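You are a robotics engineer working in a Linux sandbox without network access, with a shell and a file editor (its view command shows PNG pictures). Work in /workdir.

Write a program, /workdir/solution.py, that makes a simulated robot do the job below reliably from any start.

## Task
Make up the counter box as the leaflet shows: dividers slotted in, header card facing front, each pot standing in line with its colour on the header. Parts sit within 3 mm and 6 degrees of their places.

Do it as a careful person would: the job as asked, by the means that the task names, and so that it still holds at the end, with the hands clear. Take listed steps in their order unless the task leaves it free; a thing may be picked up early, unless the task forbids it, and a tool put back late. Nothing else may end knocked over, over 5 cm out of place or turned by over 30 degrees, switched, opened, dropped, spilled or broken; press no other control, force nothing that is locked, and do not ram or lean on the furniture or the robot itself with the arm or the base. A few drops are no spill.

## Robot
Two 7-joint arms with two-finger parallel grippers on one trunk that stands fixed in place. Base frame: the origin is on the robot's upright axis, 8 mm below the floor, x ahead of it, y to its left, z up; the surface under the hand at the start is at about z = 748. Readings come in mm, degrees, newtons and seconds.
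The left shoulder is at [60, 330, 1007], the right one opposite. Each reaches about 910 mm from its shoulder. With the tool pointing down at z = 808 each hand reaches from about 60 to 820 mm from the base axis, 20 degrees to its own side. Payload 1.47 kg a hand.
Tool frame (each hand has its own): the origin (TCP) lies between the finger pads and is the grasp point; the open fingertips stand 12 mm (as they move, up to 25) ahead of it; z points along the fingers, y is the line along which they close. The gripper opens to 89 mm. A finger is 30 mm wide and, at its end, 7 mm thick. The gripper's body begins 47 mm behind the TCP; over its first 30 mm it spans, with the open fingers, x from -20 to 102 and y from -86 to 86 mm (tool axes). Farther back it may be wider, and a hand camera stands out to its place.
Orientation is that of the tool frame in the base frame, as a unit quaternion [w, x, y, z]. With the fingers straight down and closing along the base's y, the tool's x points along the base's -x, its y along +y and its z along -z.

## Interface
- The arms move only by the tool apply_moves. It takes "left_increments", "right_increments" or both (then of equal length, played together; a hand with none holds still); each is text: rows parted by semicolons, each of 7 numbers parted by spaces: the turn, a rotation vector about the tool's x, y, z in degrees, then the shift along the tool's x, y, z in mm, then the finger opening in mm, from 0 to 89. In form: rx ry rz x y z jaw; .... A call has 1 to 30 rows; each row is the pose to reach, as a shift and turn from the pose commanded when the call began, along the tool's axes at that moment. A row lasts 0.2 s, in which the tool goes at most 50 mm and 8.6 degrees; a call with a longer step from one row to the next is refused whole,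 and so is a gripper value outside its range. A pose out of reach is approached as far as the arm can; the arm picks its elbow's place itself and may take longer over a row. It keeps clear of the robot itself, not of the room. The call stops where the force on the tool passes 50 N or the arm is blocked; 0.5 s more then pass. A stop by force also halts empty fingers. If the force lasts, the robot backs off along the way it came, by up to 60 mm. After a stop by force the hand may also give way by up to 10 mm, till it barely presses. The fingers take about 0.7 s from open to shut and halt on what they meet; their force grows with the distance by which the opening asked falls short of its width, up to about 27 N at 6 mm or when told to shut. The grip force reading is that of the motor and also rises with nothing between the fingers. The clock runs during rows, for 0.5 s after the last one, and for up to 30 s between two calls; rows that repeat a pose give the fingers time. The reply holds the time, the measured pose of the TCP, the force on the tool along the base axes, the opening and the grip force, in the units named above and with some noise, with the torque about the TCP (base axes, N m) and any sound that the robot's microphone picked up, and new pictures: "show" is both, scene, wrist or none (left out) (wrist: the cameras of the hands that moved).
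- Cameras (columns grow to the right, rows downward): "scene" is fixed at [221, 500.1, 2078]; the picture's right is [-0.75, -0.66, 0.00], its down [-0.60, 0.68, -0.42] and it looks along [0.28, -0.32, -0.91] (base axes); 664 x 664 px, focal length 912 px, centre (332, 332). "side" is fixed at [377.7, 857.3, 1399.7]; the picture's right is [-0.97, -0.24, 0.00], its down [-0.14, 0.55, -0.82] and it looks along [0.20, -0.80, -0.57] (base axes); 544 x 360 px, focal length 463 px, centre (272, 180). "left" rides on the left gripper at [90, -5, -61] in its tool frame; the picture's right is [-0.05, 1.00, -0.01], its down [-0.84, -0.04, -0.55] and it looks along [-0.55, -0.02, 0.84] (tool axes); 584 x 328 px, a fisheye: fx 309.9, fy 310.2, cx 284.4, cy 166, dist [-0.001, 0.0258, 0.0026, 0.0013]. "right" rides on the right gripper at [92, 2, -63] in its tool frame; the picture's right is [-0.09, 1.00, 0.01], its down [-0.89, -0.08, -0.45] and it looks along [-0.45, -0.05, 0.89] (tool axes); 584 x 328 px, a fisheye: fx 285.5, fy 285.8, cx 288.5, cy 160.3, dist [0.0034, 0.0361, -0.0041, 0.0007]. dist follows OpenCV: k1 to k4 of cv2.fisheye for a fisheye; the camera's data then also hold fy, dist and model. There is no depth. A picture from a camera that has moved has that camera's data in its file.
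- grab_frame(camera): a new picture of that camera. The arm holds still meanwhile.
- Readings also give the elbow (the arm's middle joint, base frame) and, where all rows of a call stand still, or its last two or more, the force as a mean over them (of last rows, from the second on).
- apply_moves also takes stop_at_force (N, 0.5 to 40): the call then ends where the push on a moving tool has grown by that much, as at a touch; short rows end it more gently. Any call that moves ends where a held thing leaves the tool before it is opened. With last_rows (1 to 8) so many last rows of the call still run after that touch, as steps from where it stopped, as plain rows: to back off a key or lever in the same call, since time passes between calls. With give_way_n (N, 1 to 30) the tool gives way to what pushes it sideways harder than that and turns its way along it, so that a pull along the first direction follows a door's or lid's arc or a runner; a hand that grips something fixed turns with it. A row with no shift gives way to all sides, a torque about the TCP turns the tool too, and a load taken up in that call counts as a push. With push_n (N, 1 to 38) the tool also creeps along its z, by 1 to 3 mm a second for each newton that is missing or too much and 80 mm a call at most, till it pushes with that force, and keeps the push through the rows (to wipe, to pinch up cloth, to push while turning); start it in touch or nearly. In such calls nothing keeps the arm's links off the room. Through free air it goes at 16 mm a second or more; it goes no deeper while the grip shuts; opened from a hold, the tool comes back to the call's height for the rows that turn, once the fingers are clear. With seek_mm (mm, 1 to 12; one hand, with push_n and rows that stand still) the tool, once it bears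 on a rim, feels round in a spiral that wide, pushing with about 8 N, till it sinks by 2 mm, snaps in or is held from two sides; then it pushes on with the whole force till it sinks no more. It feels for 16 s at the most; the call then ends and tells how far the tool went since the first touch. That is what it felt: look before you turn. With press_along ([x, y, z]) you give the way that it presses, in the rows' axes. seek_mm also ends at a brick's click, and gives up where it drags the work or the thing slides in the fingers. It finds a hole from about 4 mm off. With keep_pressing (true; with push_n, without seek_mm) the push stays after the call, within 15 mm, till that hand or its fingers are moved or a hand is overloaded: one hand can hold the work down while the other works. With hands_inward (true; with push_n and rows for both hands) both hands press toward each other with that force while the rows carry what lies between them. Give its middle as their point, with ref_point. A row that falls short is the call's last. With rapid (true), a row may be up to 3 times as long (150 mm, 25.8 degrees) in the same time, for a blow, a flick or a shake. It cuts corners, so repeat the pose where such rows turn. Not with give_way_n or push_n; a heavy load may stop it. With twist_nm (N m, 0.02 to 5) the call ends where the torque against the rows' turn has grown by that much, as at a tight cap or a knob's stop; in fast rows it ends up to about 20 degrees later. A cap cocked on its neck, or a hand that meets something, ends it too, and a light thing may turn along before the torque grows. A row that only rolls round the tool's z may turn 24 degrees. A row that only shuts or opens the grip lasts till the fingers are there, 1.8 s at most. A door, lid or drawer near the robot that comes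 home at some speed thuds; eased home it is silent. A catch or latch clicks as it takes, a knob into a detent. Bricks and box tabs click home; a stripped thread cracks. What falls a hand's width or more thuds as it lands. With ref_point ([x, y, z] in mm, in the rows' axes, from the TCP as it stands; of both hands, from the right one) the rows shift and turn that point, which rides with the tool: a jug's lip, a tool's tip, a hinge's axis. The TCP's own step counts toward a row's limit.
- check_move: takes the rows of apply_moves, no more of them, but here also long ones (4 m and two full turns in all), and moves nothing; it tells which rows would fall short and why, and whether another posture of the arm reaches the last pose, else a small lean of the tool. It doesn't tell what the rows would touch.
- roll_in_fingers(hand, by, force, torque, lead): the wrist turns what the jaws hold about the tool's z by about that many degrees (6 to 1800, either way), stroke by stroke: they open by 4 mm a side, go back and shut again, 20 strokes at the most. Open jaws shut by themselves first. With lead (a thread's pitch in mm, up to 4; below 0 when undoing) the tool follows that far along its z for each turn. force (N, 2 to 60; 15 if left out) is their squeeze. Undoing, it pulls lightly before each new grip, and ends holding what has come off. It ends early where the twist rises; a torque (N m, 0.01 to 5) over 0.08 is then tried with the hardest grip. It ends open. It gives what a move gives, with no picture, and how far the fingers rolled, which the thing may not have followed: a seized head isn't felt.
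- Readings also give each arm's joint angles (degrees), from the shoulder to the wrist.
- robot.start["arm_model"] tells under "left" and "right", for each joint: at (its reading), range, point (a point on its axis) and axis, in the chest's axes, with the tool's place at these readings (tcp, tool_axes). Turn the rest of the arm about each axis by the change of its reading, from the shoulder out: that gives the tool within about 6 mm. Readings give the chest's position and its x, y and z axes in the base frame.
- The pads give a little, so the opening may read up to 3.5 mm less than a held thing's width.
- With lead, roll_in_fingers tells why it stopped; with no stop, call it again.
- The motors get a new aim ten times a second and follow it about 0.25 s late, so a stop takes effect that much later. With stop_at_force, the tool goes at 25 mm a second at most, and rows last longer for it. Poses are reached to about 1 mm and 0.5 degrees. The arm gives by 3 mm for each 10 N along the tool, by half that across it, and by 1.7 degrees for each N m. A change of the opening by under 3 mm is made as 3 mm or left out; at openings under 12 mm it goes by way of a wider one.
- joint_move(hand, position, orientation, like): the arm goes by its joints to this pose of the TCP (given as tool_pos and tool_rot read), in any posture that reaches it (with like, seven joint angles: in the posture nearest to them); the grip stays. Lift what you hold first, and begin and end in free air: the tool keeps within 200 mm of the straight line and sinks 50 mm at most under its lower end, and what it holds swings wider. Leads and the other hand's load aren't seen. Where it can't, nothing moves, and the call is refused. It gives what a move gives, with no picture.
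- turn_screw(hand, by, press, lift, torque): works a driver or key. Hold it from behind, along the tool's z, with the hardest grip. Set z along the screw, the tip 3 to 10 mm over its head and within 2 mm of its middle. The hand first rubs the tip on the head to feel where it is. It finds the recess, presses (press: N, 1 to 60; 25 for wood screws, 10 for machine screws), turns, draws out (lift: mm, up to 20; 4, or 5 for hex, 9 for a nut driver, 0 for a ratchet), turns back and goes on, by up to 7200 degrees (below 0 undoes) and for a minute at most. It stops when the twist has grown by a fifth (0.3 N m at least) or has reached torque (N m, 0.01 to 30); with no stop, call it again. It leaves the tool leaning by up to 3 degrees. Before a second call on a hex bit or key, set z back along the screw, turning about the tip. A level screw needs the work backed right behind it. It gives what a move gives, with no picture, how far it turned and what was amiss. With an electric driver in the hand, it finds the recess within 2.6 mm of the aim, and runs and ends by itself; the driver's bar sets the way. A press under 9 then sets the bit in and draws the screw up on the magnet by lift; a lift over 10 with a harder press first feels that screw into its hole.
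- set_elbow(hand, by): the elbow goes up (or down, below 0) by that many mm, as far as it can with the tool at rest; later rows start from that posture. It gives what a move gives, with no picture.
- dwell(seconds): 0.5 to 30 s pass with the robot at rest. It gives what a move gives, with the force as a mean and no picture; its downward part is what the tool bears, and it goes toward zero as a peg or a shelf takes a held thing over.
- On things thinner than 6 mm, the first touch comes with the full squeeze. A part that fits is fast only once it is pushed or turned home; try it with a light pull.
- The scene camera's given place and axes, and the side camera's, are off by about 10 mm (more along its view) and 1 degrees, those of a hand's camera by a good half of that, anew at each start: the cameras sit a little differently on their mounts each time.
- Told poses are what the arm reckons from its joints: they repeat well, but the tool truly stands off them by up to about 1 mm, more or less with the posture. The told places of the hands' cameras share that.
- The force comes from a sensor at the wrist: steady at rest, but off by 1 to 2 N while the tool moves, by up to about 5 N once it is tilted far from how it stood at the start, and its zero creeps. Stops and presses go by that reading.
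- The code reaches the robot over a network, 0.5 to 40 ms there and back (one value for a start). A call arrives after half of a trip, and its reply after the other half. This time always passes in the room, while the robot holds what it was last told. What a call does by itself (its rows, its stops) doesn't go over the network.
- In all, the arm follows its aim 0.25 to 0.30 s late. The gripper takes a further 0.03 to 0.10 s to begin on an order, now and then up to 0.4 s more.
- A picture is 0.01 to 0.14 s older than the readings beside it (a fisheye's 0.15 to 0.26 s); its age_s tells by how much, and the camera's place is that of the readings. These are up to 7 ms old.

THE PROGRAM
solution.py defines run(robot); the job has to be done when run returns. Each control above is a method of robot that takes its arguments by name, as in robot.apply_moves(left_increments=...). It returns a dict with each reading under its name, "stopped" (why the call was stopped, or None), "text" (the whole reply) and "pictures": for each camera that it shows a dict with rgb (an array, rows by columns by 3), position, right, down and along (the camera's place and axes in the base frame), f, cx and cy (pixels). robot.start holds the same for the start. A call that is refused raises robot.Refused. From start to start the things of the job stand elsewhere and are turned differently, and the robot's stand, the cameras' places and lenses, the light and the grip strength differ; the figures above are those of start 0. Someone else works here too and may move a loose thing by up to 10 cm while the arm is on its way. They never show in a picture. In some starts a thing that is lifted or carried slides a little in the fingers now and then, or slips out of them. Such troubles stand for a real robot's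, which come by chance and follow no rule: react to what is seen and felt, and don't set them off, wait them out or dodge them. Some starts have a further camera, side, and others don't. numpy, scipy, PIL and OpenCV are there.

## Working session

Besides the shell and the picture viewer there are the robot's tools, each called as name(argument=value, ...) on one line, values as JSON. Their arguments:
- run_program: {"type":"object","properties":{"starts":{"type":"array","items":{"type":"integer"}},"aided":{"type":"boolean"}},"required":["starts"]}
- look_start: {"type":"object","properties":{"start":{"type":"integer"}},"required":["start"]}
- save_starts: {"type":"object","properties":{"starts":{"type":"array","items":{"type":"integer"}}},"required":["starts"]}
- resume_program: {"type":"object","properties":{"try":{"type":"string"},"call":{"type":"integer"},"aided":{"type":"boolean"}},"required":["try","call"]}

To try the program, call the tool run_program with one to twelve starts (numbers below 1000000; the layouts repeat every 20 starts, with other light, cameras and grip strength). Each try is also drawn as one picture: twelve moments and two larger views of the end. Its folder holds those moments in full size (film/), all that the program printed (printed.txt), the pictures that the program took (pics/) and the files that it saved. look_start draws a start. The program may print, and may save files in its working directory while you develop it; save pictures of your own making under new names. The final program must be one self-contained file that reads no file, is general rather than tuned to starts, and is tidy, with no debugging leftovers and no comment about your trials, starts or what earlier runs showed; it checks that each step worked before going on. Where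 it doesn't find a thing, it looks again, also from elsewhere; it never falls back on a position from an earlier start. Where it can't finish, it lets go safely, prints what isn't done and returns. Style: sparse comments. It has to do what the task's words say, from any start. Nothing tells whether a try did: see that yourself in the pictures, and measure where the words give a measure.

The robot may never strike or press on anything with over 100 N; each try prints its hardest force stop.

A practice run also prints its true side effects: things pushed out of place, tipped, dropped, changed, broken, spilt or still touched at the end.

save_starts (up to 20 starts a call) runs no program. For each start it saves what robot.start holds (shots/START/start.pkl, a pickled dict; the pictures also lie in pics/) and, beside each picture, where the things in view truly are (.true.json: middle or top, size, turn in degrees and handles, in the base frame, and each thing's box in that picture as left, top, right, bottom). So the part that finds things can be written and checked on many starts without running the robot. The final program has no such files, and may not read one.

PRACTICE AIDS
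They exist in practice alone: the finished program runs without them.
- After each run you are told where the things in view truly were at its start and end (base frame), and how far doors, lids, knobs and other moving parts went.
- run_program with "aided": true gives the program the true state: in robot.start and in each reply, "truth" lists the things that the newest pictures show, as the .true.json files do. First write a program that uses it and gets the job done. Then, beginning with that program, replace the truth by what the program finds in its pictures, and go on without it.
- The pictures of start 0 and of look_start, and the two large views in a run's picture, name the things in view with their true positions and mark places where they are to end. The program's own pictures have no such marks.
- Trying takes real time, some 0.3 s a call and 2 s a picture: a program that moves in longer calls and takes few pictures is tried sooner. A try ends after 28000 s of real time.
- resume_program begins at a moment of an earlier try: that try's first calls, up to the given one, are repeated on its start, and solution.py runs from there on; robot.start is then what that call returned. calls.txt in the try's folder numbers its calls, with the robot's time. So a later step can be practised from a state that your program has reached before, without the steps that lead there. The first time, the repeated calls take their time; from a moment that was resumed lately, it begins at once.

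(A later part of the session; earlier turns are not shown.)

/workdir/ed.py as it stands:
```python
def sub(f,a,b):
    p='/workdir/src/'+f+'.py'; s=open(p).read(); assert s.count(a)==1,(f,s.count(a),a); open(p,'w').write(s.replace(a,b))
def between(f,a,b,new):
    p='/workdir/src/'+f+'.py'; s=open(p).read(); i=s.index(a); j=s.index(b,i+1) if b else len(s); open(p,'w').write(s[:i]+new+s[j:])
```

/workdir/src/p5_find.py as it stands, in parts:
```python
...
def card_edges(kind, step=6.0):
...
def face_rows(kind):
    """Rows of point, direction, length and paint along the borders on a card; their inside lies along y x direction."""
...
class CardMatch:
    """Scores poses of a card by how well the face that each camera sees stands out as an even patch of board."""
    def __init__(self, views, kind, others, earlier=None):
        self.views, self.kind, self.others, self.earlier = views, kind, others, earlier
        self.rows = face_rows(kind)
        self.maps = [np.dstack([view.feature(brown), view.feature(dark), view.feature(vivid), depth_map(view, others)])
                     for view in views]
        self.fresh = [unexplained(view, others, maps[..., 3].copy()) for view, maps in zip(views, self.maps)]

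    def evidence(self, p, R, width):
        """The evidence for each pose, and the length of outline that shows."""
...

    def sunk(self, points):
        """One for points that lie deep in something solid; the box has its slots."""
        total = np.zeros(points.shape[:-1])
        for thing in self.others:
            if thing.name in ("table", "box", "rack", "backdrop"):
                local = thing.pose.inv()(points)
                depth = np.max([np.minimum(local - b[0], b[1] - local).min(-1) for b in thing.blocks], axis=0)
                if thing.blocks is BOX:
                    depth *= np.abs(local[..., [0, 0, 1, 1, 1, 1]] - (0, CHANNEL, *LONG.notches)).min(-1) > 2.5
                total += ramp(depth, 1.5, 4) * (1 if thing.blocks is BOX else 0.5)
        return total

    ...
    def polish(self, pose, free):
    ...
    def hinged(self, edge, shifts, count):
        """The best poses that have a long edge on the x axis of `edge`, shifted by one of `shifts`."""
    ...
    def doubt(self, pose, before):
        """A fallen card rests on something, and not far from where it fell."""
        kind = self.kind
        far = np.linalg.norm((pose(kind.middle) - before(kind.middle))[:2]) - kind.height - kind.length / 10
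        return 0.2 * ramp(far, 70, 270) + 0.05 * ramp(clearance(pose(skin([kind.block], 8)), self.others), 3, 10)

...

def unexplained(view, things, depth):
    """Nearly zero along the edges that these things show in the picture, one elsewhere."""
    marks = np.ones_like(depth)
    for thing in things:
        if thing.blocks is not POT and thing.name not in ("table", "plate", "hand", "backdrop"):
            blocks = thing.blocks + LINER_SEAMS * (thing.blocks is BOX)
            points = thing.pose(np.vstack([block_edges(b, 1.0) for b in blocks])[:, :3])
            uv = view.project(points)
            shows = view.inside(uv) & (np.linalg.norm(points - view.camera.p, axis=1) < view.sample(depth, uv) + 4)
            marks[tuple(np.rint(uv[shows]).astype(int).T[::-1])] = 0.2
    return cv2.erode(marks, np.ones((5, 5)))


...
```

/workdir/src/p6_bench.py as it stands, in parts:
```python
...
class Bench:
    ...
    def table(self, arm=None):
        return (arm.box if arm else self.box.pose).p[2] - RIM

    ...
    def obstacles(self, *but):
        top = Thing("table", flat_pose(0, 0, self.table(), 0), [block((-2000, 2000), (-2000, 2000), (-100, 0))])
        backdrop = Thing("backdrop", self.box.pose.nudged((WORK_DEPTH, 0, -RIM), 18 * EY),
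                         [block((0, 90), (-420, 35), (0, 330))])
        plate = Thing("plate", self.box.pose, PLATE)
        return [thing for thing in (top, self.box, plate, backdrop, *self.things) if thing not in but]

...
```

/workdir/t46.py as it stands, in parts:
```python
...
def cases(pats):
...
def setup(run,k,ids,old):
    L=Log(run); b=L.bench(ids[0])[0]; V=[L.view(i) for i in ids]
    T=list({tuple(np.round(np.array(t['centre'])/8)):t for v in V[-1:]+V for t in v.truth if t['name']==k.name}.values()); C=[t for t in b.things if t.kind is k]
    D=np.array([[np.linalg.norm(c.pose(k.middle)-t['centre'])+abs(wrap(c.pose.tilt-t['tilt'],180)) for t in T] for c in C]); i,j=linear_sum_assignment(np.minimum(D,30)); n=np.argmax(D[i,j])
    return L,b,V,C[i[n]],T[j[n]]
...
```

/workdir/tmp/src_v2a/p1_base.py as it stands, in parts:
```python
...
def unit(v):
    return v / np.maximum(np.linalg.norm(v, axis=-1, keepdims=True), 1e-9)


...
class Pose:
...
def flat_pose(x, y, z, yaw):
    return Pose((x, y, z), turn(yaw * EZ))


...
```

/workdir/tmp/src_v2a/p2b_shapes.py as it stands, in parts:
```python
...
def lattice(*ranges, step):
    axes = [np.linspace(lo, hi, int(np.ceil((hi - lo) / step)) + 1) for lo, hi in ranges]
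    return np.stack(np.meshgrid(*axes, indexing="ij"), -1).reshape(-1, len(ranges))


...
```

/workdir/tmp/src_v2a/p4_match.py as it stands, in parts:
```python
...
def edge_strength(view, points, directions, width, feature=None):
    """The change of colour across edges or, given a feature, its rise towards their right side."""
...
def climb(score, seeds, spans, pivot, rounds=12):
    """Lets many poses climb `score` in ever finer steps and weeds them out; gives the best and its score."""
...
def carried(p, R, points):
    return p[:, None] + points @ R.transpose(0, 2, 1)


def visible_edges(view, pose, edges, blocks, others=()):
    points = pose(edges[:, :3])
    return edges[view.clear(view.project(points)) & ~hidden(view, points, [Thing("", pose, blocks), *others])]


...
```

```bash
cd /workdir && cat src/p9_pots.py; cat t46.py; cat t47.py; cat tmp/r_a.txt | tail -80
```

```text
# ---------------------------------------------------------------- pots

CELLS = {(column, row): np.array([row * ROW, (2 - column) * PITCH, -DEPTH]) for column in range(5) for row in (1, -1)}
NEAT = 1.6


class Pots:
    """Finds the pots and stands each in a cell of its colour."""

    def __init__(self, bench):
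        self.bench, self.order = bench, None

    @property
    def all(self):
        return [thing for thing in self.bench.things if thing.blocks is POT]

    def missing(self):
        return [colour for colour in HUES if sum(pot.kind == colour for pot in self.all) < 2]

    def find(self, views):
        bench, box, placed = self.bench, self.bench.box.pose, [pot for pot in self.all if self.cell_of(pot)]
        bench.things = [thing for thing in bench.things if thing.blocks is not POT]
        for colour in HUES:
            bench.things += find_pots(views, colour, box, bench.area, bench.obstacles()[1:])
        for pot in placed:
            if pot.kind in self.missing() and self.is_free(CELLS[self.cell_of(pot)]) and self.shows(views, pot):
                bench.things.append(pot)
        if self.missing():
            for top in discs(views, (whiter_than_table,), [POT_HEIGHT + 2], -1, 0.15, bench.table(), bench.area):
                pose = self.missing() and fit_upturned(views, top, box, bench.obstacles()[1:])
                if pose:
                    bench.things.append(Thing(f"{self.missing()[0]} pot", pose, POT, self.missing()[0]))

    def shows(self, views, pot):
        """Whether most of the pictures have the pot's outline where it last stood."""
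        others = self.bench.obstacles(pot)[1:]
        near = best_views(views, pot.pose(POT_HEIGHT * EZ), others)
        return sum(fit_pot(view, pot.pose, pot.kind, (3, 3, 0), others) is not None for view in near) > 2

    def is_free(self, cell, *but):
        axis = self.bench.box.pose([cell + 25 * EZ, cell + 55 * EZ])
        return clearance(axis, [pot for pot in self.all if pot not in but]) > POT_RADIUS

    def stands(self, pot):
        return pot.pose.R[2, 2] > 0.98 and abs(pot.pose.p[2] - ground(self.bench.box.pose, pot.pose.p)[2]) < 6

    def cell_of(self, pot):
        """The cell that the pot is in or over, if any."""
        at = self.bench.box.pose.inv()(pot.pose(POT_HEIGHT / 2 * EZ))
        if np.all(np.abs(at[:2]) < LINER_OUT + 5):
            return min(CELLS, key=lambda key: np.linalg.norm(CELLS[key] - at))
        return None

    def is_home(self, pot):
        key = self.cell_of(pot)
        return key is not None and self.stands(pot) and self.order[key[0]] == pot.kind

    def plan(self, pots):
        """Arm, pot, cell and grip for the one that is easiest to deal with; None if there is no way."""
        bench, options = self.bench, []
        for arm, pot in itertools.product(bench.arms, pots):
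            keys = [self.cell_of(pot)] if self.is_home(pot) else [(self.order.index(pot.kind), row) for row in (1, -1)]
            key = next((key for key in keys if self.is_free(CELLS[key], pot)), None)
            if key:
                jaw = POT_LOOSE if self.cell_of(pot) else POT_JAW
                cost, tool = plan_pot(bench, arm, pot, bench.box.pose(CELLS[key]), jaw)
                options.append((cost + 1.5 * bool(arm.aside), (arm, pot, CELLS[key], tool, jaw)))
        return cheapest(options, lambda _: 0)[1]

    def take(self, arm, pot, tool, jaw):
        bench = self.bench
        _, pose = best_turn(bench, arm, pot, ground(arm.box, pot.pose.p), tool, jaw)
        if pose is None:
            raise Trouble(f"the hand cannot get at the {pot.name}")
        bench.park(bench.other(arm))
        bench.reach_out(arm, (pose @ tool).nudged(-35 * EZ), jaw)
        seen = fit_pot(bench.look(arm), pose, pot.kind, (12, 12, 0), bench.obstacles(pot)[1:])
        print('      hover',seen and seen.p-pose.p)  #DEV
        if seen is None:
            raise Trouble(f"the {pot.name} is not where it was")
        pot.pose = Pose(seen.p, pose.R)
        bench.grasp(arm, pot, tool, 37)

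    def put(self, arm, cell):
        """Stands the held pot in the cell; gives how far from its middle it is seen to be."""
        bench, pot = self.bench, arm.load
        _, place = best_turn(bench, arm, pot, bench.box.pose(cell), arm.hold.inv(), POT_LOOSE)
        if place is None:
            raise Trouble(f"the hand cannot get at the cell for the {pot.name}")
        if self.cell_of(pot):
            arm.move(arm.aim.shifted((DEPTH + 5) * EZ), step=10)
        bench.travel(arm, Pose(arm.box(cell + (POT_HEIGHT + 10) * EZ), place.R) @ arm.hold.inv())
        view = bench.look(arm)
        pot.pose = arm.pose @ arm.hold
        seen = fit_pot(view, pot.pose.nudged(-4 * EZ), pot.kind, (5, 1, 4))
        print('      in hand',seen and pot.pose.inv()(seen.p))  #DEV
        if seen:
            arm.hold = arm.hold.nudged(pot.pose.inv()(seen.p) * [1, 0, 1])
        bench.set_down(arm, Pose(bench.box_in(view)(cell), place.R), DEPTH + 4, POT_LOOSE)
        return self.offset([bench.look(arm)], pot)

    def offset(self, views, pot, boxes=None):
        """How far the pot stands from the middle of its cell."""
        cell, offsets = CELLS[self.cell_of(pot)], []
        for view, box in zip(views, boxes or map(self.bench.box_in, views)):
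            seen = fit_pot(view, box @ Pose(cell), pot.kind, (7, 7, 0), self.bench.obstacles(pot)[1:])
            if seen:
                offsets.append(box.inv()(seen.p) - cell)
        print('      placed',pot.name,*offsets)  #DEV
        if not offsets:
            raise Trouble(f"the {pot.name} is not seen standing in its cell")
        pot.pose = Pose(self.bench.box.pose(cell + np.median(offsets, axis=0)))
        return np.linalg.norm(np.median(offsets, axis=0))

    def bring(self, pots):
        """Puts one of these standing pots in its cell; False if none can be taken there."""
        for attempt in range(3):
            plan = self.plan(pots)
            if plan is None:
                return attempt > 0
            arm, pot, cell, tool, jaw = plan
            print('  pot',arm.name,pot.name,cell[:2])  #DEV
            self.take(arm, pot, tool, jaw)
            if self.put(arm, cell) < NEAT:
                break
            pots = [pot]
        return True

    def follow(self, pot, views, standing, seeds):
        """Brings the pot's pose up to date."""
        others = self.bench.obstacles(pot)[1:]
        if pot.pose.tilt > 175:
            pose = fit_upturned(views, pot.pose.p, self.bench.box.pose, others)
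        else:
            pose, likeness = match_pot(views, pot.kind, standing, seeds, others)
            pose = pose if likeness > 0.5 else None
        if pose is None:
            raise Trouble(f"the {pot.name} is not where it was")
        pot.pose = pose

    def rescue(self, pot):
        """Takes a pot from however it lies to a free spot on the table; False if there is no way."""
        bench, middle, lid = self.bench, pot.pose(POT_HEIGHT / 2 * EZ), pot.pose(48 * EZ)
        views = bench.views_round(bench.arms[int(middle[1] < 0)], middle, 210)
        seeds = [pot.pose] * 8 + [Pose(lid - R @ (48 * EZ), R) for R in ALL_WAYS]
        self.follow(pot, views, Pose(ground(bench.box.pose, lid)), seeds)
        plan = plan_rescue(bench, pot)
        if plan is None:
            return False
        arm, tool, jaw = plan
        bench.park(bench.other(arm))
        planned = pot.pose @ tool
        bench.relocate(arm, planned.nudged(-45 * EZ), jaw)
        self.follow(pot, views + [bench.look(arm)] * 2, None, [pot.pose] * 4)
        if planned.gap(pot.pose @ tool)[0] > 10:
            raise Trouble(f"the {pot.name} has moved")
        bench.grasp(arm, pot, tool, 36)
        arm.feel(arm.within_reach(arm.aim.shifted(40 * EZ)), 12, 5)
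        self.rest(arm)
        return True

    def rest(self, arm):
        _, place = plan_rest(self.bench, arm, arm.load, arm.hold.inv())
        if place is None:
            raise Trouble(f"there is no room to set the {arm.load.name} down")
        self.bench.travel(arm, place.shifted(FREE_AIR * EZ) @ arm.hold.inv())
        self.bench.set_down(arm, place, 15, POT_WIDE)

    def make_room(self, thing):
        """Moves the pot nearest to the thing that can be moved."""
        def distance(pot):
            return clearance(pot.pose([30 * EZ]), [thing], 100)

        near = [pot for pot in self.all if pot is not thing and distance(pot) < 80]
        return any(map(self.rescue, sorted(near, key=distance)))

    def advance(self):
        """One step on: fallen pots leave the box first, those on the table wait until there is room."""
        left = sorted((pot for pot in self.all if not self.is_home(pot)), key=lambda pot: -pot.pose(29 * EZ)[2])
        astray = [pot for pot in left if self.cell_of(pot) and not self.stands(pot)]
        if not astray and self.bring([pot for pot in left if self.stands(pot)]):
            return
        if not any(map(self.rescue, astray or left)) and not any(map(self.make_room, astray or left)):
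            raise Trouble(f"no hand can get at the {(astray or left)[0].name}")

    def fill(self):
        bench = self.bench
        for _ in range(25):
            if not all(map(self.is_home, self.all)):
                self.advance()
        if self.missing() or not all(map(self.is_home, self.all)):
            raise Trouble("not all pots are in the box")
        for _ in range(3):
            views = bench.views_round(bench.arms[int(bench.box.pose.p[1] < 0)], bench.box.pose.p, 250)
            boxes = [bench.box_in(view) for view in views]
            untidy = [pot for pot in self.all if self.offset(views, pot, boxes) > NEAT + 0.5]
            if not untidy:
                return
            for pot in untidy:
                self.bring([pot])
        raise Trouble(f"the {untidy[0].name} cannot be set straight")
"""card searches of the logged rescues, against the truth: t46 mode part nparts [runs]"""
from lg import *
import re,io,contextlib,exp
def cases(pats):
  for d in sorted(f for p in pats for f in glob.glob(f'runs/{p}/out.txt')):
    run=d.split('/')[1]; pics=[]; fresh=False
    for l in open(d):
        m=re.match(r'\s+pic (\d+) (\w+)',l)
        if m: pics.append((int(m.group(1)),m.group(2)))
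        if l.startswith('TROUBLE') and ('drop' in l or 'slipped' in l): fresh=True
        m=re.match(r'\s+card (\w+ \w+) ',l)
        if m and fresh:
            fresh=False
            if all(t=='views_round' for _,t in pics[-6:]): yield run,KINDS[m.group(1)],[i for i,_ in pics[-6:]],[i for i,t in pics[:16] if t in('calibrate','overview')]
def setup(run,k,ids,old):
    L=Log(run); b=L.bench(ids[0])[0]; V=[L.view(i) for i in ids]
    T=list({tuple(np.round(np.array(t['centre'])/8)):t for v in V[-1:]+V for t in v.truth if t['name']==k.name}.values()); C=[t for t in b.things if t.kind is k]
    D=np.array([[np.linalg.norm(c.pose(k.middle)-t['centre'])+abs(wrap(c.pose.tilt-t['tilt'],180)) for t in T] for c in C]); i,j=linear_sum_assignment(np.minimum(D,30)); n=np.argmax(D[i,j])
    return L,b,V,C[i[n]],T[j[n]]
if __name__=='__main__':
  mode,part,n=sys.argv[1],int(sys.argv[2]),int(sys.argv[3])
  for run,k,ids,old in list(cases(sys.argv[4:] or ['02[235679]_*']))[part::n]:
    try: L,b,V,card,T=setup(run,k,ids,old)
    except Exception as e: print(run,'skip',repr(e)[:50]); continue
    s=io.StringIO(); t0=time.time(); E=None
    if mode!='none':
        exp.STALE=float(mode); O=L.bench(old[-1]+1)[0].obstacles(); tg=card.pose(k.middle)
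        E=CardMatch(facing_views([L.view(i) for i in old],np.r_[tg[:2],b.table()+25]),k,O)
    with contextlib.redirect_stdout(s): P=CardMatch(V,k,b.obstacles(card),E).search(card.pose,b.table(),-1)
    e=np.linalg.norm(P(k.middle)-T['centre']); sc=[float(l.split()[-1]) for l in s.getvalue().splitlines() if 'card' in l]
    print(run,ids[0],k.name[:5],'OK ' if e<5 else 'BAD',round(e),round(P.tilt),T['tilt'],max(sc),sc,'%.0f s'%(time.time()-t0),flush=True)
from t46 import *
run,k,ids,old=list(cases([sys.argv[1]]))[int(sys.argv[2])]
L,b,V,card,T=setup(run,k,ids,old); O=L.bench(old[-1]+1)[0].obstacles(); tg=card.pose(k.middle)
OV=facing_views([L.view(i) for i in old],np.r_[tg[:2],b.table()+25]); E=CardMatch(OV,k,O); M=CardMatch(V,k,b.obstacles(card))
P=M.search(card.pose,b.table(),-1)
seeds=[Pose(T['centre'],turn(T['yaw']*EZ)@turn(s*T['tilt']*EX)).nudged(-k.middle) for s in(-1,1)]
Q,l=M.best(seeds,(2,.5,.5,2,.3,.3),k.middle,1.); print('true',Q(k.middle),l,'before',tg)
for name,X in(('found',P),('true',Q)):
    for m,vs in((M,V),(E,OV)):
        print(name,[tuple(int(x[0]) for x in CardMatch([v],k,m.others).evidence(X.p[None],X.R[None],1.)) for v in vs],'sunk',M.sunk(X(M.rows[:,:3]))@M.rows[:,6])
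print([(b.box.pose.inv()((a+c)/2).round().tolist()) for a,c in M.lines(tg,b.table())])
sheet([draw(v,Q(card_edges(k)[:,:3]),1,(0,255,0),draw(v,P(card_edges(k)[:,:3]),1)) for v in V],3)
022_start111 122 heade OK  1 89 90 0.28 [0.28] 8 s
022_start111 30 long  OK  1 129 127 0.28 [0.28] 4 s
022_start122 129 heade OK  1 78 77 0.24 [0.24] 8 s
022_start122 30 long  OK  0 96 95 0.3 [0.3] 4 s
022_start123 126 heade OK  1 66 66 0.26 [0.26] 9 s
022_start123 30 long  OK  1 87 89 0.35 [0.35] 4 s
022_start124 30 long  OK  2 15 16 0.13 [0.13, 0.11, 0.06, 0.03] 10 s
022_start126 107 heade OK  1 101 101 0.31 [0.31] 8 s
022_start126 30 long  OK  1 90 90 0.19 [0.19] 4 s
022_start128 30 long  OK  2 27 25 0.18 [0.18] 4 s
023_start124 30 long  OK  1 125 124 0.22 [0.22] 4 s
023_start124 52 long  OK  1 104 103 0.22 [0.22] 4 s
023_start128 30 long  OK  1 68 69 0.35 [0.35] 4 s
023_start129 30 long  OK  2 61 64 0.15 [0.15, 0.15, 0.15, 0.07] 10 s
023_start130 30 long  OK  1 93 90 0.18 [0.18] 4 s
023_start132 30 long  OK  1 63 66 0.17 [0.17] 4 s
023_start133 30 long  BAD 130 5 7 0.06 [0.06, 0.06, 0.04, 0.05] 10 s
023_start134 30 long  OK  1 91 90 0.18 [0.18] 4 s
023_start135 30 long  OK  0 46 40 0.14 [0.14, 0.14, 0.14, 0.13] 9 s
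025_start140 35 short OK  1 91 90 0.2 [0.2] 3 s
025_start141 43 short BAD 33 98 0 0.01 [0.01, 0.01, 0.01, -0.02] 7 s
025_start142 43 short OK  1 90 90 0.17 [0.17] 3 s
025_start143 43 short OK  1 0 0 0.14 [0.14, -0.04, -0.07, -0.07] 7 s
025_start149 35 short OK  1 89 90 0.22 [0.22] 3 s
025_start151 39 short OK  1 88 88 0.16 [0.16] 3 s
026_start140 35 short OK  1 0 0 0.15 [0.15, 0.15, -0.09, -0.05] 7 s
026_start148 39 short OK  1 91 90 0.21 [0.21] 3 s
026_start150 35 short OK  1 17 17 0.19 [0.19] 3 s
026_start151 35 short OK  1 180 0 0.11 [0.11, 0.07, -0.02, -0.01] 7 s
026_start152 35 short OK  2 87 89 0.25 [0.25] 3 s
026_start153 35 short OK  1 179 0 0.13 [0.13, -0.12, 0.13, -0.03] 7 s
026_start154 35 short BAD 193 1 80 0.06 [0.06, -0.01, -0.0, -0.04] 6 s
026_start155 35 short OK  1 3 2 0.14 [0.14, 0.14, 0.02, 0.03] 6 s
027_start140 120 short OK  0 89 90 0.02 [0.02, 0.02, -0.05, -0.04] 7 s
027_start140 35 short OK  1 0 0 0.15 [0.15, 0.15, 0.14, -0.04] 7 s
027_start140 62 short OK  1 126 126 0.18 [0.18] 3 s
027_start148 108 short OK  1 178 1 0.09 [0.09, 0.09, -0.02, -0.12] 6 s
027_start148 35 short OK  1 89 90 0.21 [0.21] 3 s
027_start148 62 short OK  1 90 90 0.13 [0.13, 0.12, -0.06, -0.07] 7 s
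027_start150 105 short OK  0 92 90 0.15 [0.15, -0.05, -0.03] 5 s
027_start150 132 short OK  1 92 90 0.24 [0.24] 3 s
027_start150 35 short OK  0 64 64 0.22 [0.22] 3 s
027_start150 70 short OK  0 96 97 0.25 [0.25] 3 s
027_start151 35 short OK  1 76 77 0.15 [0.15, 0.09, -0.01, -0.05] 6 s
027_start151 57 short BAD 316 151 90 0.02 [0.02, -0.11, -0.1] 5 s
027_start152 105 short OK  1 90 90 0.23 [0.23] 3 s
027_start152 35 short OK  1 89 89 0.24 [0.24] 3 s
027_start152 68 short OK  1 120 121 0.2 [0.2] 3 s
027_start153 35 short OK  1 178 0 0.12 [0.12, -0.12, -0.08, -0.06] 6 s
027_start153 65 short OK  1 179 0 0.12 [0.12, -0.06, -0.01, -0.16] 6 s
027_start153 92 short OK  1 90 90 0.14 [0.14, -0.04, 0.08, 0.09] 6 s
027_start154 35 short OK  0 133 133 0.24 [0.13, 0.16, 0.13, 0.24] 6 s
027_start154 62 short OK  1 90 90 0.18 [0.18] 3 s
027_start154 89 short OK  1 1 0 0.12 [0.12, -0.03, -0.05, -0.01] 6 s
027_start155 114 short OK  1 92 90 0.19 [0.19] 3 s
027_start155 35 short OK  1 24 24 0.21 [0.21] 3 s
027_start155 62 short OK  0 127 127 0.19 [0.19] 3 s
029_start160 124 heade OK  2 1 1 0.1 [0.1, 0.05, 0.04, 0.05] 22 s
029_start160 30 long  OK  1 93 90 0.21 [0.21] 4 s
029_start161 126 heade OK  1 80 80 0.23 [0.23] 8 s
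029_start161 30 long  OK  1 52 55 0.11 [0.11, 0.11, 0.05, 0.01] 8 s
029_start162 133 heade OK  1 49 48 0.1 [0.1, -0.05, -0.0, -0.01] 20 s
029_start162 44 long  OK  1 120 118 0.25 [0.25] 4 s
029_start163 30 long  OK  1 23 23 0.19 [0.19] 4 s
029_start164 30 long  BAD 137 10 12 0.08 [0.06, 0.08, 0.08, 0.06] 8 s
029_start165 170 heade OK  1 101 100 0.3 [0.3] 8 s
029_start165 30 long  OK  1 44 43 0.25 [0.25] 4 s
029_start166 150 heade OK  1 90 90 0.22 [0.22] 8 s
029_start166 30 long  OK  1 17 15 0.15 [0.15, 0.15, 0.02, -0.0] 9 s
029_start167 141 heade OK  1 84 85 0.24 [0.24] 7 s
029_start167 30 long  OK  1 91 90 0.2 [0.2] 4 s
```

```bash
cd /workdir && cat ed.py && diff tmp/src_v2a/p5_find.py src/p5_find.py; cat build.py; cat rep.sh; cat tmp/wrap_plain.py; cat devrun.py; cat x1.py
```

```text
def sub(f,a,b):
    p='/workdir/src/'+f+'.py'; s=open(p).read(); assert s.count(a)==1,(f,s.count(a),a); open(p,'w').write(s.replace(a,b))
def between(f,a,b,new):
    p='/workdir/src/'+f+'.py'; s=open(p).read(); i=s.index(a); j=s.index(b,i+1) if b else len(s); open(p,'w').write(s[:i]+new+s[j:])
86a87
> STALE = 0.0
92,93c93,95
<     def __init__(self, views, kind, others):
<         self.views, self.kind, self.others, self.rows = views, kind, others, face_rows(kind)
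---
>     def __init__(self, views, kind, others, earlier=None):
>         self.views, self.kind, self.others, self.earlier = views, kind, others, earlier
>         self.rows = face_rows(kind)
98c100
<     def sums(self, p, R, width):
---
>     def evidence(self, p, R, width):
120,121c122,130
<         sunk = self.sunk(carried(p, R, self.rows[~on_patch, :3]))
<         return agreed - len(self.views) * sunk @ length[~on_patch], shown
---
>         return agreed, shown
> 
>     def sums(self, p, R, width):
>         """As `evidence`, less what showed before the card fell and what would be inside other things."""
>         (agreed, shown), outline = self.evidence(p, R, width), self.rows[self.rows[:, 7] == 0]
>         if self.earlier:
>             old, old_shown = self.earlier.evidence(p, R, width)
>             agreed -= shown * np.maximum(old + STALE * old_shown, 0) / (old_shown + self.kind.length)
>         return agreed - len(self.views) * self.sunk(carried(p, R, outline[:, :3])) @ outline[:, 6], shown
248a258,262
> def facing_views(views, point, count=6):
>     """The pictures that have the point nearest to their middle."""
>     return sorted(views, key=lambda view: -unit(point - view.camera.p) @ view.camera.R[:, 2])[:count]
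> 
> 
366,367c380,382
<             fits.append((score * liking, score / (sums(pose.p[None], pose.R[None])[1][0] + 150), pose))
<             if fits[-1][1] > 0.75:
---
>             has_room = clearance(pose([25 * EZ]), others) > POT_RADIUS - 5
>             fits.append((score * liking ** has_room, score / (sums(pose.p[None], pose.R[None])[1][0] + 150), pose))
>             if has_room and fits[-1][1] > 0.75:
import glob,sys
t=''.join(l for f in sorted(glob.glob('/workdir/src/p*.py')) for l in open(f) if not l.rstrip().endswith('#DEV'))
out=sys.argv[1] if len(sys.argv)>1 else '/workdir/solution.py'
open(out,'w').write(t); compile(t,out,'exec'); print(out,t.count('\n'),'lines; long:',sum(len(l)>120 for l in t.split('\n')))
#!/bin/bash
for d in runs/$1_start*; do echo "== $d  inserts: $(grep inserted $d/out.txt | awk '{printf "%s ",$3}')"; grep "TRUE\|##\|tight\|refus\|TROUBLE\|TEST\|Error\|rescue\|press" $d/out.txt | grep -v "[0-9]  {.stops so far" | uniq | cut -c1-${2:-120} | sed 's/^ *//;s/; the commanded.*//;s/stopped in //;s/ bolt pot//;s/apply_moves //'; done
import sys
sys.path.insert(0,'/workdir')
def run(robot):
    import devrun
    devrun.dev(robot,devrun.exp.run)
import sys,traceback,contextlib,zlib
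sys.path.insert(0,'/workdir')
import exp
from exp import *
def say(a,tag=''):
    r=a.reply; print(tag,a.name[0],'t',r['clock'],'F',a.read('wrist_force'),'gap',a.gap,'slack %.0f'%a.slack(a.pose),[int(j) for j in a.read('joint angles')],(r['stopped'] or '')[:70])
exp.say=say
class Spy:
    """counts calls, reports stops and sounds"""
    def __init__(s,robot): s._r=robot; s.n=0; s.start=robot.start; s.Refused=robot.Refused; s.truth=None
    def __getattr__(s,k):
        f=getattr(s._r,k)
        def g(**kw):
            s.n+=1; r=f(**kw); s.truth=r.get('truth') or s.truth
            st=r.get('stopped') or ''
            odd={k:v for k,v in r.items() if not k.startswith(('left_','right_','chest','stopped')) and k not in('stops so far','taken','text','clock','truth','pictures','arm_model','every row is in reach') and 'allow a turn' not in k}
            if (st and 'as much as was asked' not in st) or odd: print('   ## call',s.n,k,r.get('clock'),st[:160],str(odd)[:240])
            return r
        return g
SEEN=[]
def watch(b,T):
    """prints true changes: held things against the believed hold, and things that stand somewhere new"""
    for t in T:
        c=np.array(t['centre']); held=False
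        for a in b.arms:
            if a.load and a.load.name.split()[0]==t['name'].split()[0]:
                h=POT_HEIGHT if a.load.blocks is POT else a.load.kind.height
                P=a.pose@a.hold; d=P.inv()(c)-h/2*EZ
                if np.linalg.norm(d)<17:
                    held=True
                    if np.linalg.norm(d)>2.6 or t['tilt']>1: print('   TRUE hold',t['name'],d.round(1),'tilt',t['tilt'])
        if held: continue
        same=[u for u in SEEN if u['name']==t['name']]
        if not any(np.linalg.norm(c-u['centre'])<2.5 and abs(u['tilt']-t['tilt'])<2 for u in same):
            l=b.box.pose.inv()(c)
            if b.arms[1].box and len(same)>=(4 if 'short' in t['name'] else 2 if 'pot' in t['name'] else 1) and (np.any(np.abs(l[:2])>(66,135)) or t['tilt']>2 or t['foot_top_z'][0]>b.table()+10):
                print('   TRUE new',t['name'],c,'yaw',t['yaw'],'tilt',t['tilt'],t['foot_top_z'],'in box',l.round())
            SEEN.append(t)
def score(robot):
    T={}
    for cam in('scene',):
        for t in robot.grab_frame(camera=cam).get('truth') or []: T[t['name'],tuple(t['centre'])]=t
    T=list(T.values()); S=[t for t in T if 'short' in t['name']]; Lg=[t for t in T if 'long' in t['name']]
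    if not Lg: return ''
    from score import judge
    return judge(T)
def look(self,arm):
    r=self.robot.grab_frame(camera=arm.name); p=dict(r['pictures'][arm.name]); fr=sys._getframe(1)
    tag=fr.f_code.co_name; tag=fr.f_back.f_code.co_name if tag=='view_from' else tag
    q=dict(p); q['rgb']=cv2.imencode('.png',p['rgb'])[1]
    q.update(tag=tag,cam=arm.name,call=self.robot.n,truth=r.get('truth'),arms={a.name:(a.pose.p,a.pose.R,a.gap) for a in self.arms},mount=arm.mount.copy(),box=arm.box and (arm.box.p,arm.box.R),
      things=[(t.name,t.pose.p,t.pose.R) for t in self.things],hold={a.name:(a.hold.p,a.hold.R) for a in self.arms if a.load},joints=arm.read('joint angles'))
    print('   pic',len(LOG),tag,arm.name[0],'call',self.robot.n,'t',arm.reply['clock'],[int(j) for j in q['joints']]); LOG.append(q)
    if r.get('truth'): watch(self,r['truth'])
    return View(p,arm)
Bench.look=look
def dev(robot,main):
    with open('out.txt','w',buffering=1) as f:
      with contextlib.redirect_stdout(f):
        try: main(Spy(robot)); end='END ok'
        except BaseException as e: traceback.print_exc(file=f); end='END '+repr(e)[:200]
        end+=' '+score(robot); print(end)
    print(end)
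    LOG.append(dict(tag='meta',cam='',start=dict(robot.start))); save()
from devrun import *
import os,json
_glide=Arm.glide
PLAN={}; COUNT={}; rng=np.random.default_rng(0)
def glide(self,path,jaw=None,rest=0):
    """test rig: lets go of the load somewhere on the way"""
    if not self.load or len(path)<6: return _glide(self,path,jaw,rest)
    k='pot' if self.load.blocks is POT else self.load.name.split()[0]; fresh=id(self.load) not in COUNT; COUNT[id(self.load)]=self.load; COUNT[k]=COUNT.get(k,0)+fresh
    if not fresh or COUNT[k] not in PLAN.get(k,()): return _glide(self,path,jaw,rest)
    thing,self.load=self.load,None; n=int(rng.integers(3,len(path)+1)) if rng.random()<PLAN.get('far',.5) else min(len(path),int(rng.integers(3,6)))
    rows=self.rows(path[1:n:2]+[path[n-1]]); self.play(rows[:-1]+[(rows[-1][0],self.width+14)]*2); self.set_jaw(0)
    print('TEST drop',thing.name,n,len(path)); thing.pose=self.pose@self.hold; raise Trouble("test drop")
Arm.glide=glide
def seed(robot):
    global rng
    rng=np.random.default_rng(zlib.crc32(robot.start['pictures']['scene']['rgb'].tobytes()))
def main(robot):
    seed(robot); job=Job(robot); cfg=json.load(open('/workdir/tmp/x1.json')); PLAN.update(cfg['plan'])
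    steps=[s for s in job.steps() if not any(w in s[0] for w in cfg['skip'])]
    job.steps=lambda:steps; job.run()
_pp=exp.plan_pickup; FORCE=[None]
def pp(b,c,pose,*a):
    if FORCE[0] is None:
        FORCE[0]=1
        if rng.random()<PLAN.get('push',0): print('TEST force push'); return np.inf,None
    return _pp(b,c,pose,*a)
exp.plan_pickup=pp
```

```bash
cd /workdir && python - <<'E'
from ed import *
f='p5_find'
sub(f,'STALE = 0.0\n','')
sub(f,'''    def __init__(self, views, kind, others, earlier=None):
        self.views, self.kind, self.others, self.earlier = views, kind, others, earlier
        self.rows = face_rows(kind)
''','''    def __init__(self, views, kind, others):
        self.views, self.kind, self.others, self.rows = views, kind, others, face_rows(kind)
''')
sub(f,'    def evidence(self, p, R, width):','    def sums(self, p, R, width):')
between(f,'''        return agreed, shown

    def sums(self, p, R, width):
        """As `evidence`''','    def sunk(','''        sunk = self.sunk(carried(p, R, self.rows[~on_patch, :3]))
        return agreed - len(self.views) * sunk @ length[~on_patch], shown

''')
between(f,'def facing_views','def unexplained','')
E
diff tmp/src_v2a/p5_find.py src/p5_find.py
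sed -i 's/CardMatch(V,k,b.obstacles(card),E).search/CardMatch(V,k,b.obstacles(card)).search/' t46.py
cat > t48.py <<'E'
"""all candidate fits of each logged search with pre / post polish scores"""
from t46 import *
import pickle
part,n=int(sys.argv[1]),int(sys.argv[2]); out=[]
for run,k,ids,old in list(cases(sys.argv[3:] or ['02[235679]_*']))[part::n]:
    try: L,b,V,card,T=setup(run,k,ids,old)
    except Exception as e: continue
    M=CardMatch(V,k,b.obstacles(card)); before=card.pose; table=b.table(); kind=k; t0=time.time()
    spans = np.array((5, 2, 2, 5, 300 / kind.length, 300 / kind.length))
    below = [flat_pose(*before.p[:2], table + z, before.yaw) for z in (1, RACK_FLOOR, RACK_HEIGHT, RIM)]
    batches=[[pose for edge in below for pose in M.hinged(edge, np.arange(-24, 25, 4)[:, None] * EY, 4)]]
    lines=M.lines(before(kind.middle), table)
    for first in range(0,len(lines),3):
        seeds=[]
        for a, c in lines[first:first + 3]:
            x, y = unit(c - a), unit(np.cross(EZ, c - a)); spare = max(0.0, kind.length - np.linalg.norm(c - a)) / 2
            seeds += M.hinged(Pose((a + c) / 2, np.column_stack([x, y, np.cross(x, y)])), lattice((-spare, spare), step=6 + kind.length / 25) * EX, 3)
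        batches.append(seeds)
    whole = 2 * (kind.length + kind.height) * len(V); rows=[]
    for seeds in batches:
        pose,_=climb(lambda p,R:M.sums(p,R,2.0)[0],seeds,spans,kind.middle)
        pose,s=climb(lambda p,R:M.sums(p,R,1.0)[0],[pose]*3,spans/3,kind.middle)
        Q=M.polish(pose,spans>0)
        def lk(P):
            a,sh=M.sums(P.p[None],P.R[None],1.0); return 2*a[0]/(sh[0]+whole)
        edges=card_edges(kind,kind.length/28); sh=[]
        for v in V:
            r=visible_edges(v,Q,edges,[kind.block],M.others)
            if len(r): sh+=list(edge_strength(v,Q(r[:,:3]),r[:,3:]@Q.R.T,1.0))
        rows.append((np.linalg.norm(Q(k.middle)-T['centre']),lk(pose),lk(Q),M.doubt(Q,before),np.mean(sh) if sh else 0,*pose.gap(Q)))
    rows=np.array(rows); out.append((run,ids[0],k.name,rows))
    ok=rows[:,0]<5
    print(run,ids[0],k.name[:5],'%.0fs'%(time.time()-t0),'true',np.flatnonzero(ok),rows[ok][np.argmax(rows[ok,1])].round(2) if ok.any() else None,'false',rows[rows[:,0]>20][np.argmax(rows[rows[:,0]>20,1]-rows[rows[:,0]>20,3])].round(2) if (rows[:,0]>20).any() else None,flush=True)
pickle.dump(out,open(f'tmp/t48_{part}.pkl','wb'))
E
(python t48.py 0 2 > tmp/r_c0.txt 2>&1 & python t48.py 1 2 > tmp/r_c1.txt 2>&1; wait); cat tmp/r_c0.txt tmp/r_c1.txt | sort
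```

```text
366,367c366,368
<             fits.append((score * liking, score / (sums(pose.p[None], pose.R[None])[1][0] + 150), pose))
<             if fits[-1][1] > 0.75:
---
>             has_room = clearance(pose([25 * EZ]), others) > POT_RADIUS - 5
>             fits.append((score * liking ** has_room, score / (sums(pose.p[None], pose.R[None])[1][0] + 150), pose))
>             if has_room and fits[-1][1] > 0.75:
Still running in the background as job /tmp/bash_jobs.1000/5f643e3ff5e9 (pid 9728).
```

```bash
cd /workdir && cat tmp/r_c0.txt tmp/r_c1.txt | sort | sed 's/_start/_/; s/  */ /g' | cut -c1-170
```

```text
022_111 122 heade 30s true [ 0 2 4 6 8 10] [1.14 0.28 0.25 0. 0.57 1.73 0.2 ] false [99.2 0.08 0.04 0. 0.28 1.18 0.94]
022_111 30 long 16s true [ 0 1 2 3 6 8 9 10] [0.89 0.28 0.26 0. 0.58 0.77 2.11] false [105.47 0. 0.01 0. 0.45 2.14 3.33]
022_122 129 heade 31s true [ 0 1 2 5 6 7 8 10] [0.72 0.24 0.18 0. 0.57 1.74 0.78] false [101.73 0.02 -0.01 0. 0.2 3.41 1.18]
022_122 30 long 15s true [0 1 2 3 4 5] [0.46 0.3 0.24 0. 0.59 3.07 7.63] false [21.64 0.09 0.04 0. 0.3 1.82 2.51]
022_123 126 heade 31s true [0 1 2 3 5 6] [1.03 0.26 0.23 0. 0.55 1.86 0.3 ] false [98.84 0.06 0.05 0. 0.38 1.83 2. ]
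022_123 30 long 15s true [1 2] [1. 0.34 0.32 0. 0.6 0.92 3.39] false [52.2 0.06 0.04 0. 0.33 2.3 7.98]
022_124 30 long 16s true [0 1 3 6 9] [ 2.47 0.13 -0.14 0. 0.47 2.15 4.12] false [33.31 0.06 0.01 0. 0.4 3.41 1.71]
022_126 107 heade 23s true [0 1 2] [1.24 0.31 0.26 0. 0.67 1.12 1.31] false [44.62 0.02 -0.03 0. 0.36 4.95 2.83]
022_126 30 long 17s true [0 1 6] [0.9 0.19 0.13 0. 0.65 3.24 5.24] false [90.21 0.04 -0.01 0. 0.37 1.59 5.07]
022_128 30 long 16s true [1 2] [3.49 0.18 0.04 0. 0.54 1.91 8.46] false [34.62 0.11 0.03 0. 0.43 3.22 3.44]
023_124 30 long 17s true [ 0 1 2 3 4 5 6 8 10] [0.88 0.22 0.2 0. 0.53 1.12 1.37] false [53.76 0.02 -0.1 0. 0.36 1.8 5.78]
023_124 52 long 17s true [1 2 3 5 8] [1.08 0.22 0.21 0. 0.51 1.18 3.55] false [52.09 0.13 0.12 0. 0.48 2.31 4.46]
023_128 30 long 16s true [0 1 2 4] [0.84 0.35 0.31 0. 0.55 1.35 3.14] false [143.42 0.07 -0.14 0.01 0.5 3.24 6.47]
023_129 30 long 16s true [ 0 1 2 4 9 10 12] [ 1.61 0.15 0.06 0. 0.54 4.8 11.77] false [236.58 0. -0. 0.08 0.43 6.89 4.53]
023_130 30 long 17s true [0 1 2 3 7] [0.78 0.18 0.15 0. 0.61 0.58 4.51] false [106.21 0.03 -0. 0. 0.46 4.29 6.79]
023_132 30 long 16s true [0 1 2 3 5 6 9] [0.74 0.17 0.14 0. 0.53 1.9 3.51] false [144.49 0.02 -0.12 0. 0.39 1.42 5.52]
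023_133 30 long 16s true [0 3 7] [2.15 0.05 0.02 0. 0.51 3.59 4.46] false [133.06 0.04 -0.2 0. 0.33 3.55 6.34]
023_134 30 long 17s true [0 1 2 4 5 6 8] [1.33 0.18 0.16 0. 0.56 0.52 3.17] false [23. -0.01 -0.05 0.02 0.29 2.69 9.11]
023_135 30 long 15s true [ 0 4 5 7 10 11] [0.39 0.14 0.11 0. 0.39 1.37 2.37] false [138.22 0.11 -0.02 0. 0.48 1.37 3.15]
025_140 35 short 14s true [0 2 4 7 8] [1.13 0.2 0.12 0. 0.51 2.07 0.43] false [185.93 0.1 0.07 0.06 0.22 1.57 2. ]
025_141 43 short 13s true [0 2 4] [1.75 0.14 0.07 0. 0.61 1.54 0.67] false [50. 0.01 -0.01 0. 0.22 1.27 0.72]
025_142 43 short 11s true [0 2 3 7] [0.69 0.17 0.17 0. 0.43 0.12 0.44] false [133.71 -0.01 -0.02 0. 0.33 1.57 2.13]
025_143 43 short 14s true [0 1 2 3] [1.26 0.14 0.13 0. 0.46 0.99 0.63] false [142.48 0. -0.01 0. 0.16 4.77 1.9 ]
025_149 35 short 14s true [0 1 3 4] [1.17 0.22 0.2 0. 0.53 1.79 1.44] false [133.56 0.02 -0.09 0.01 0.4 3.85 6.3 ]
025_151 39 short 14s true [0 1 2 8 9] [0.8 0.16 0.12 0. 0.57 2.08 1.91] false [96.54 0. 0. 0. 0. 0. 0. ]
026_140 35 short 14s true [0 3 6] [0.65 0.15 0.13 0. 0.47 0.98 1.01] false [136.72 0. -0.01 0. 0.24 4.97 3.6 ]
026_148 39 short 15s true [0 1 2 4 7] [0.4 0.21 0.19 0. 0.5 1.05 1.42] false [50.62 0.06 -0.02 0. 0.28 0.82 4.03]
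026_150 35 short 14s true [0 1 2 6] [1. 0.21 0.17 0. 0.53 1.36 1.85] false [112.73 0.07 0.01 0. 0.32 5.86 1.86]
026_151 35 short 14s true [0 1 6] [ 2.33 0.11 -0.03 0. 0.44 2.16 2.83] false [150. 0.02 -0.05 0.01 0.28 2.66 9.84]
026_152 35 short 13s true [1 2 3] [1.55 0.25 0.23 0. 0.55 1.77 1.86] false [111.91 0.06 0.03 0.01 0.33 5.21 10.48]
026_153 35 short 14s true [0 2 8] [0.51 0.13 0.1 0. 0.47 2.01 2.52] false [128.94 -0.01 -0.05 0.02 0.28 2.37 6.84]
026_154 35 short 14s true [8] [ 2.36 0.01 -0.02 0. 0.43 1.8 4.79] false [193.46 0.09 0.05 0.04 0.45 4.6 2.79]
026_155 35 short 14s true [0 2 3 4 5 6] [1.05 0.14 0.11 0. 0.54 1.36 2.31] false [166.66 0.09 -0.07 0.06 0.54 4.1 8.41]
027_140 120 short 15s true [0 4 6] [ 0.32 0.02 -0.01 0. 0.5 2.34 4.87] false [121. 0.01 -0.02 0. 0.32 4.51 6.83]
027_140 35 short 14s true [0 2 4 6 7] [0.79 0.15 0.13 0. 0.46 1.03 1.86] false [141.77 -0. -0.03 0. 0.29 5.12 8.99]
027_140 62 short 14s true [ 0 1 3 7 11] [0.92 0.2 0.16 0. 0.48 1.1 2.97] false [163.5 0.09 0.03 0.06 0.3 6.46 17.27]
027_148 108 short 15s true [0 3 4] [0.98 0.09 0.06 0. 0.45 1.93 2.13] false [80.75 -0.02 -0.11 0. 0.32 1.86 9.92]
027_148 35 short 14s true [0 1 2 4] [1.12 0.21 0.18 0. 0.49 3.45 4.33] false [127.57 0.04 -0.09 0.01 0.25 5.79 17.73]
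027_148 62 short 13s true [0 1 4] [1.24 0.13 0.07 0. 0.52 0.56 5.77] false [148.32 -0.03 -0.05 0. 0.26 2.4 0.68]
027_150 105 short 10s true [0 1 3] [0.46 0.15 0.13 0. 0.55 0.97 4.21] false [140.33 -0.02 -0.07 0.01 0.2 4.6 6.3 ]
027_150 132 short 10s true [0 2 3] [0.91 0.24 0.21 0. 0.56 1.98 1.08] false [169.53 -0. -0. 0.01 0.35 4.91 2.81]
027_150 35 short 13s true [0 1 6] [0.17 0.22 0.2 0. 0.51 1.03 2.04] false [154.11 0.05 -0.01 0.03 0.25 5.61 13.72]
027_150 70 short 14s true [1 2 9] [0.46 0.25 0.22 0. 0.69 1.54 0.7 ] false [25.78 0.01 -0.04 0. 0.2 5.72 4.75]
027_151 35 short 14s true [0 1] [0.88 0.15 0.01 0. 0.58 6.45 9.15] false [180.84 0.04 0. 0.02 0.24 1.21 4.18]
027_151 57 short 10s true [] None false [336.86 0.02 -0.01 0. 0.82 3.75 3.17]
027_152 105 short 12s true [0 1 2 3 5 7] [1.19 0.23 0.21 0. 0.54 1.57 2.51] false [147.9 0. -0.03 0.02 0.37 2.86 3.51]
027_152 35 short 14s true [1 2 5] [0.78 0.24 0.22 0. 0.54 1.61 1.99] false [112.19 0.05 0.03 0.01 0.36 7.48 5.83]
027_152 68 short 14s true [0 1 3 6 7] [0.91 0.2 0.14 0. 0.54 1.51 3.38] false [150.24 0.05 0.03 0.05 0.26 1.94 2.59]
027_153 35 short 12s true [0 1] [1.01 0.12 0.09 0. 0.45 1.23 0.48] false [125.28 -0.01 -0.04 0.01 0.31 2.1 2.12]
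027_153 65 short 14s true [0 2] [0.72 0.12 0.09 0. 0.45 1.23 1.87] false [133.45 -0.01 -0.24 0.01 0.3 3.88 2.97]
027_153 92 short 15s true [ 0 7 10] [1.35 0.15 0.08 0. 0.52 2.71 3.08] false [135.49 0.01 -0.07 0. 0.32 5.08 5.8 ]
027_154 35 short 13s true [ 0 1 9 10] [0.4 0.24 0.19 0. 0.53 0.73 2.71] false [155.88 0.19 0.16 0.05 0.39 1.43 2.49]
027_154 62 short 12s true [0 1 5 7] [0.77 0.18 0.14 0. 0.52 0.52 3.2 ] false [114.84 0.01 -0.11 0. 0.32 3.66 7.61]
027_154 89 short 14s true [0 1] [0.93 0.12 0.1 0. 0.49 1.08 1.34] false [88.57 0.01 -0.06 0. 0.33 1.92 6.14]
027_155 114 short 13s true [0 2 3 4 6 8 9] [0.53 0.19 0.17 0. 0.48 1.85 4.08] false [56.68 0.02 0.01 0. 0.37 0.56 6.37]
027_155 35 short 13s true [0 2 3] [0.93 0.21 0.17 0. 0.5 1.29 2.3 ] false [130.4 0.04 -0.02 0.03 0.38 3.12 5.39]
027_155 62 short 13s true [0 3 4 5 7 9] [0.2 0.19 0.16 0. 0.47 0.4 2.21] false [184.95 0.03 -0.06 0.05 0.48 1.98 3.73]
029_160 124 heade 34s true [0 1 9] [1.66 0.1 0.03 0. 0.6 3.5 0.47] false [22.14 0.05 0.04 0. 0.5 3.02 1.34]
029_160 30 long 17s true [0 1 2 4 6 8] [1.01 0.21 0.17 0. 0.6 0.22 2.59] false [170.14 0.01 -0.01 0. 0.2 3.55 1.98]
029_161 126 heade 32s true [2 3 4 5] [1.14 0.23 0.17 0. 0.54 1.37 0.74] false [22.93 0.03 -0.05 0. 0.18 4.71 0.94]
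029_161 30 long 16s true [0 1 2 3 6] [ 0.77 0.11 0.03 0. 0.47 6.41 12.95] false [120.89 0.07 -0.06 0. 0.2 3.78 3.86]
029_162 133 heade 32s true [0 1 2 3] [1.3 0.12 0.05 0. 0.46 2.61 0.85] false [242.57 0. -0.01 0. 0.3 2.8 2.68]
029_162 44 long 17s true [0 3 4 7 8] [0.9 0.25 0.24 0. 0.48 0.52 3.09] false [174.74 0.04 -0.08 0.04 0.39 1.55 4.41]
029_163 30 long 16s true [0 2 3 6 7 8] [0.75 0.19 0.17 0. 0.49 1.13 1.33] false [133.93 0.07 -0.11 0. 0.4 2.63 5.24]
029_164 30 long 15s true [0 1 9] [0.6 0.07 0.02 0. 0.48 4.9 4.75] false [132.59 0.09 -0.09 0. 0.49 1.72 4.18]
029_165 170 heade 27s true [1 2 3] [1.43 0.3 0.27 0. 0.65 2.23 0.55] false [22.62 0.13 0.12 0. 0.51 5.45 2.35]
029_165 30 long 15s true [ 0 1 3 5 7 11] [0.74 0.26 0.14 0. 0.54 2.6 4.74] false [133.01 0.07 -0.13 0. 0.44 2.79 4.67]
029_166 150 heade 25s true [0 2 3 5] [0.57 0.22 0.17 0. 0.54 2.51 0.46] false [102.04 0.06 -0.01 0. 0.26 1.38 1.43]
029_166 30 long 15s true [0 1 2 3 4 6] [0.56 0.15 0.09 0. 0.46 0.52 3.94] false [20.25 0.07 0.01 0. 0.35 6.49 1.98]
029_167 141 heade 25s true [1 2 4] [1. 0.24 0.21 0. 0.5 2.48 0.49] false [21.59 0.1 0.07 0. 0.38 2.21 0.63]
029_167 30 long 15s true [0 1 2 3 5] [1.04 0.2 0.17 0. 0.54 1.59 4.29] false [199.26 0.06 -0.32 0.02 0.14 3.99 3.56]
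```

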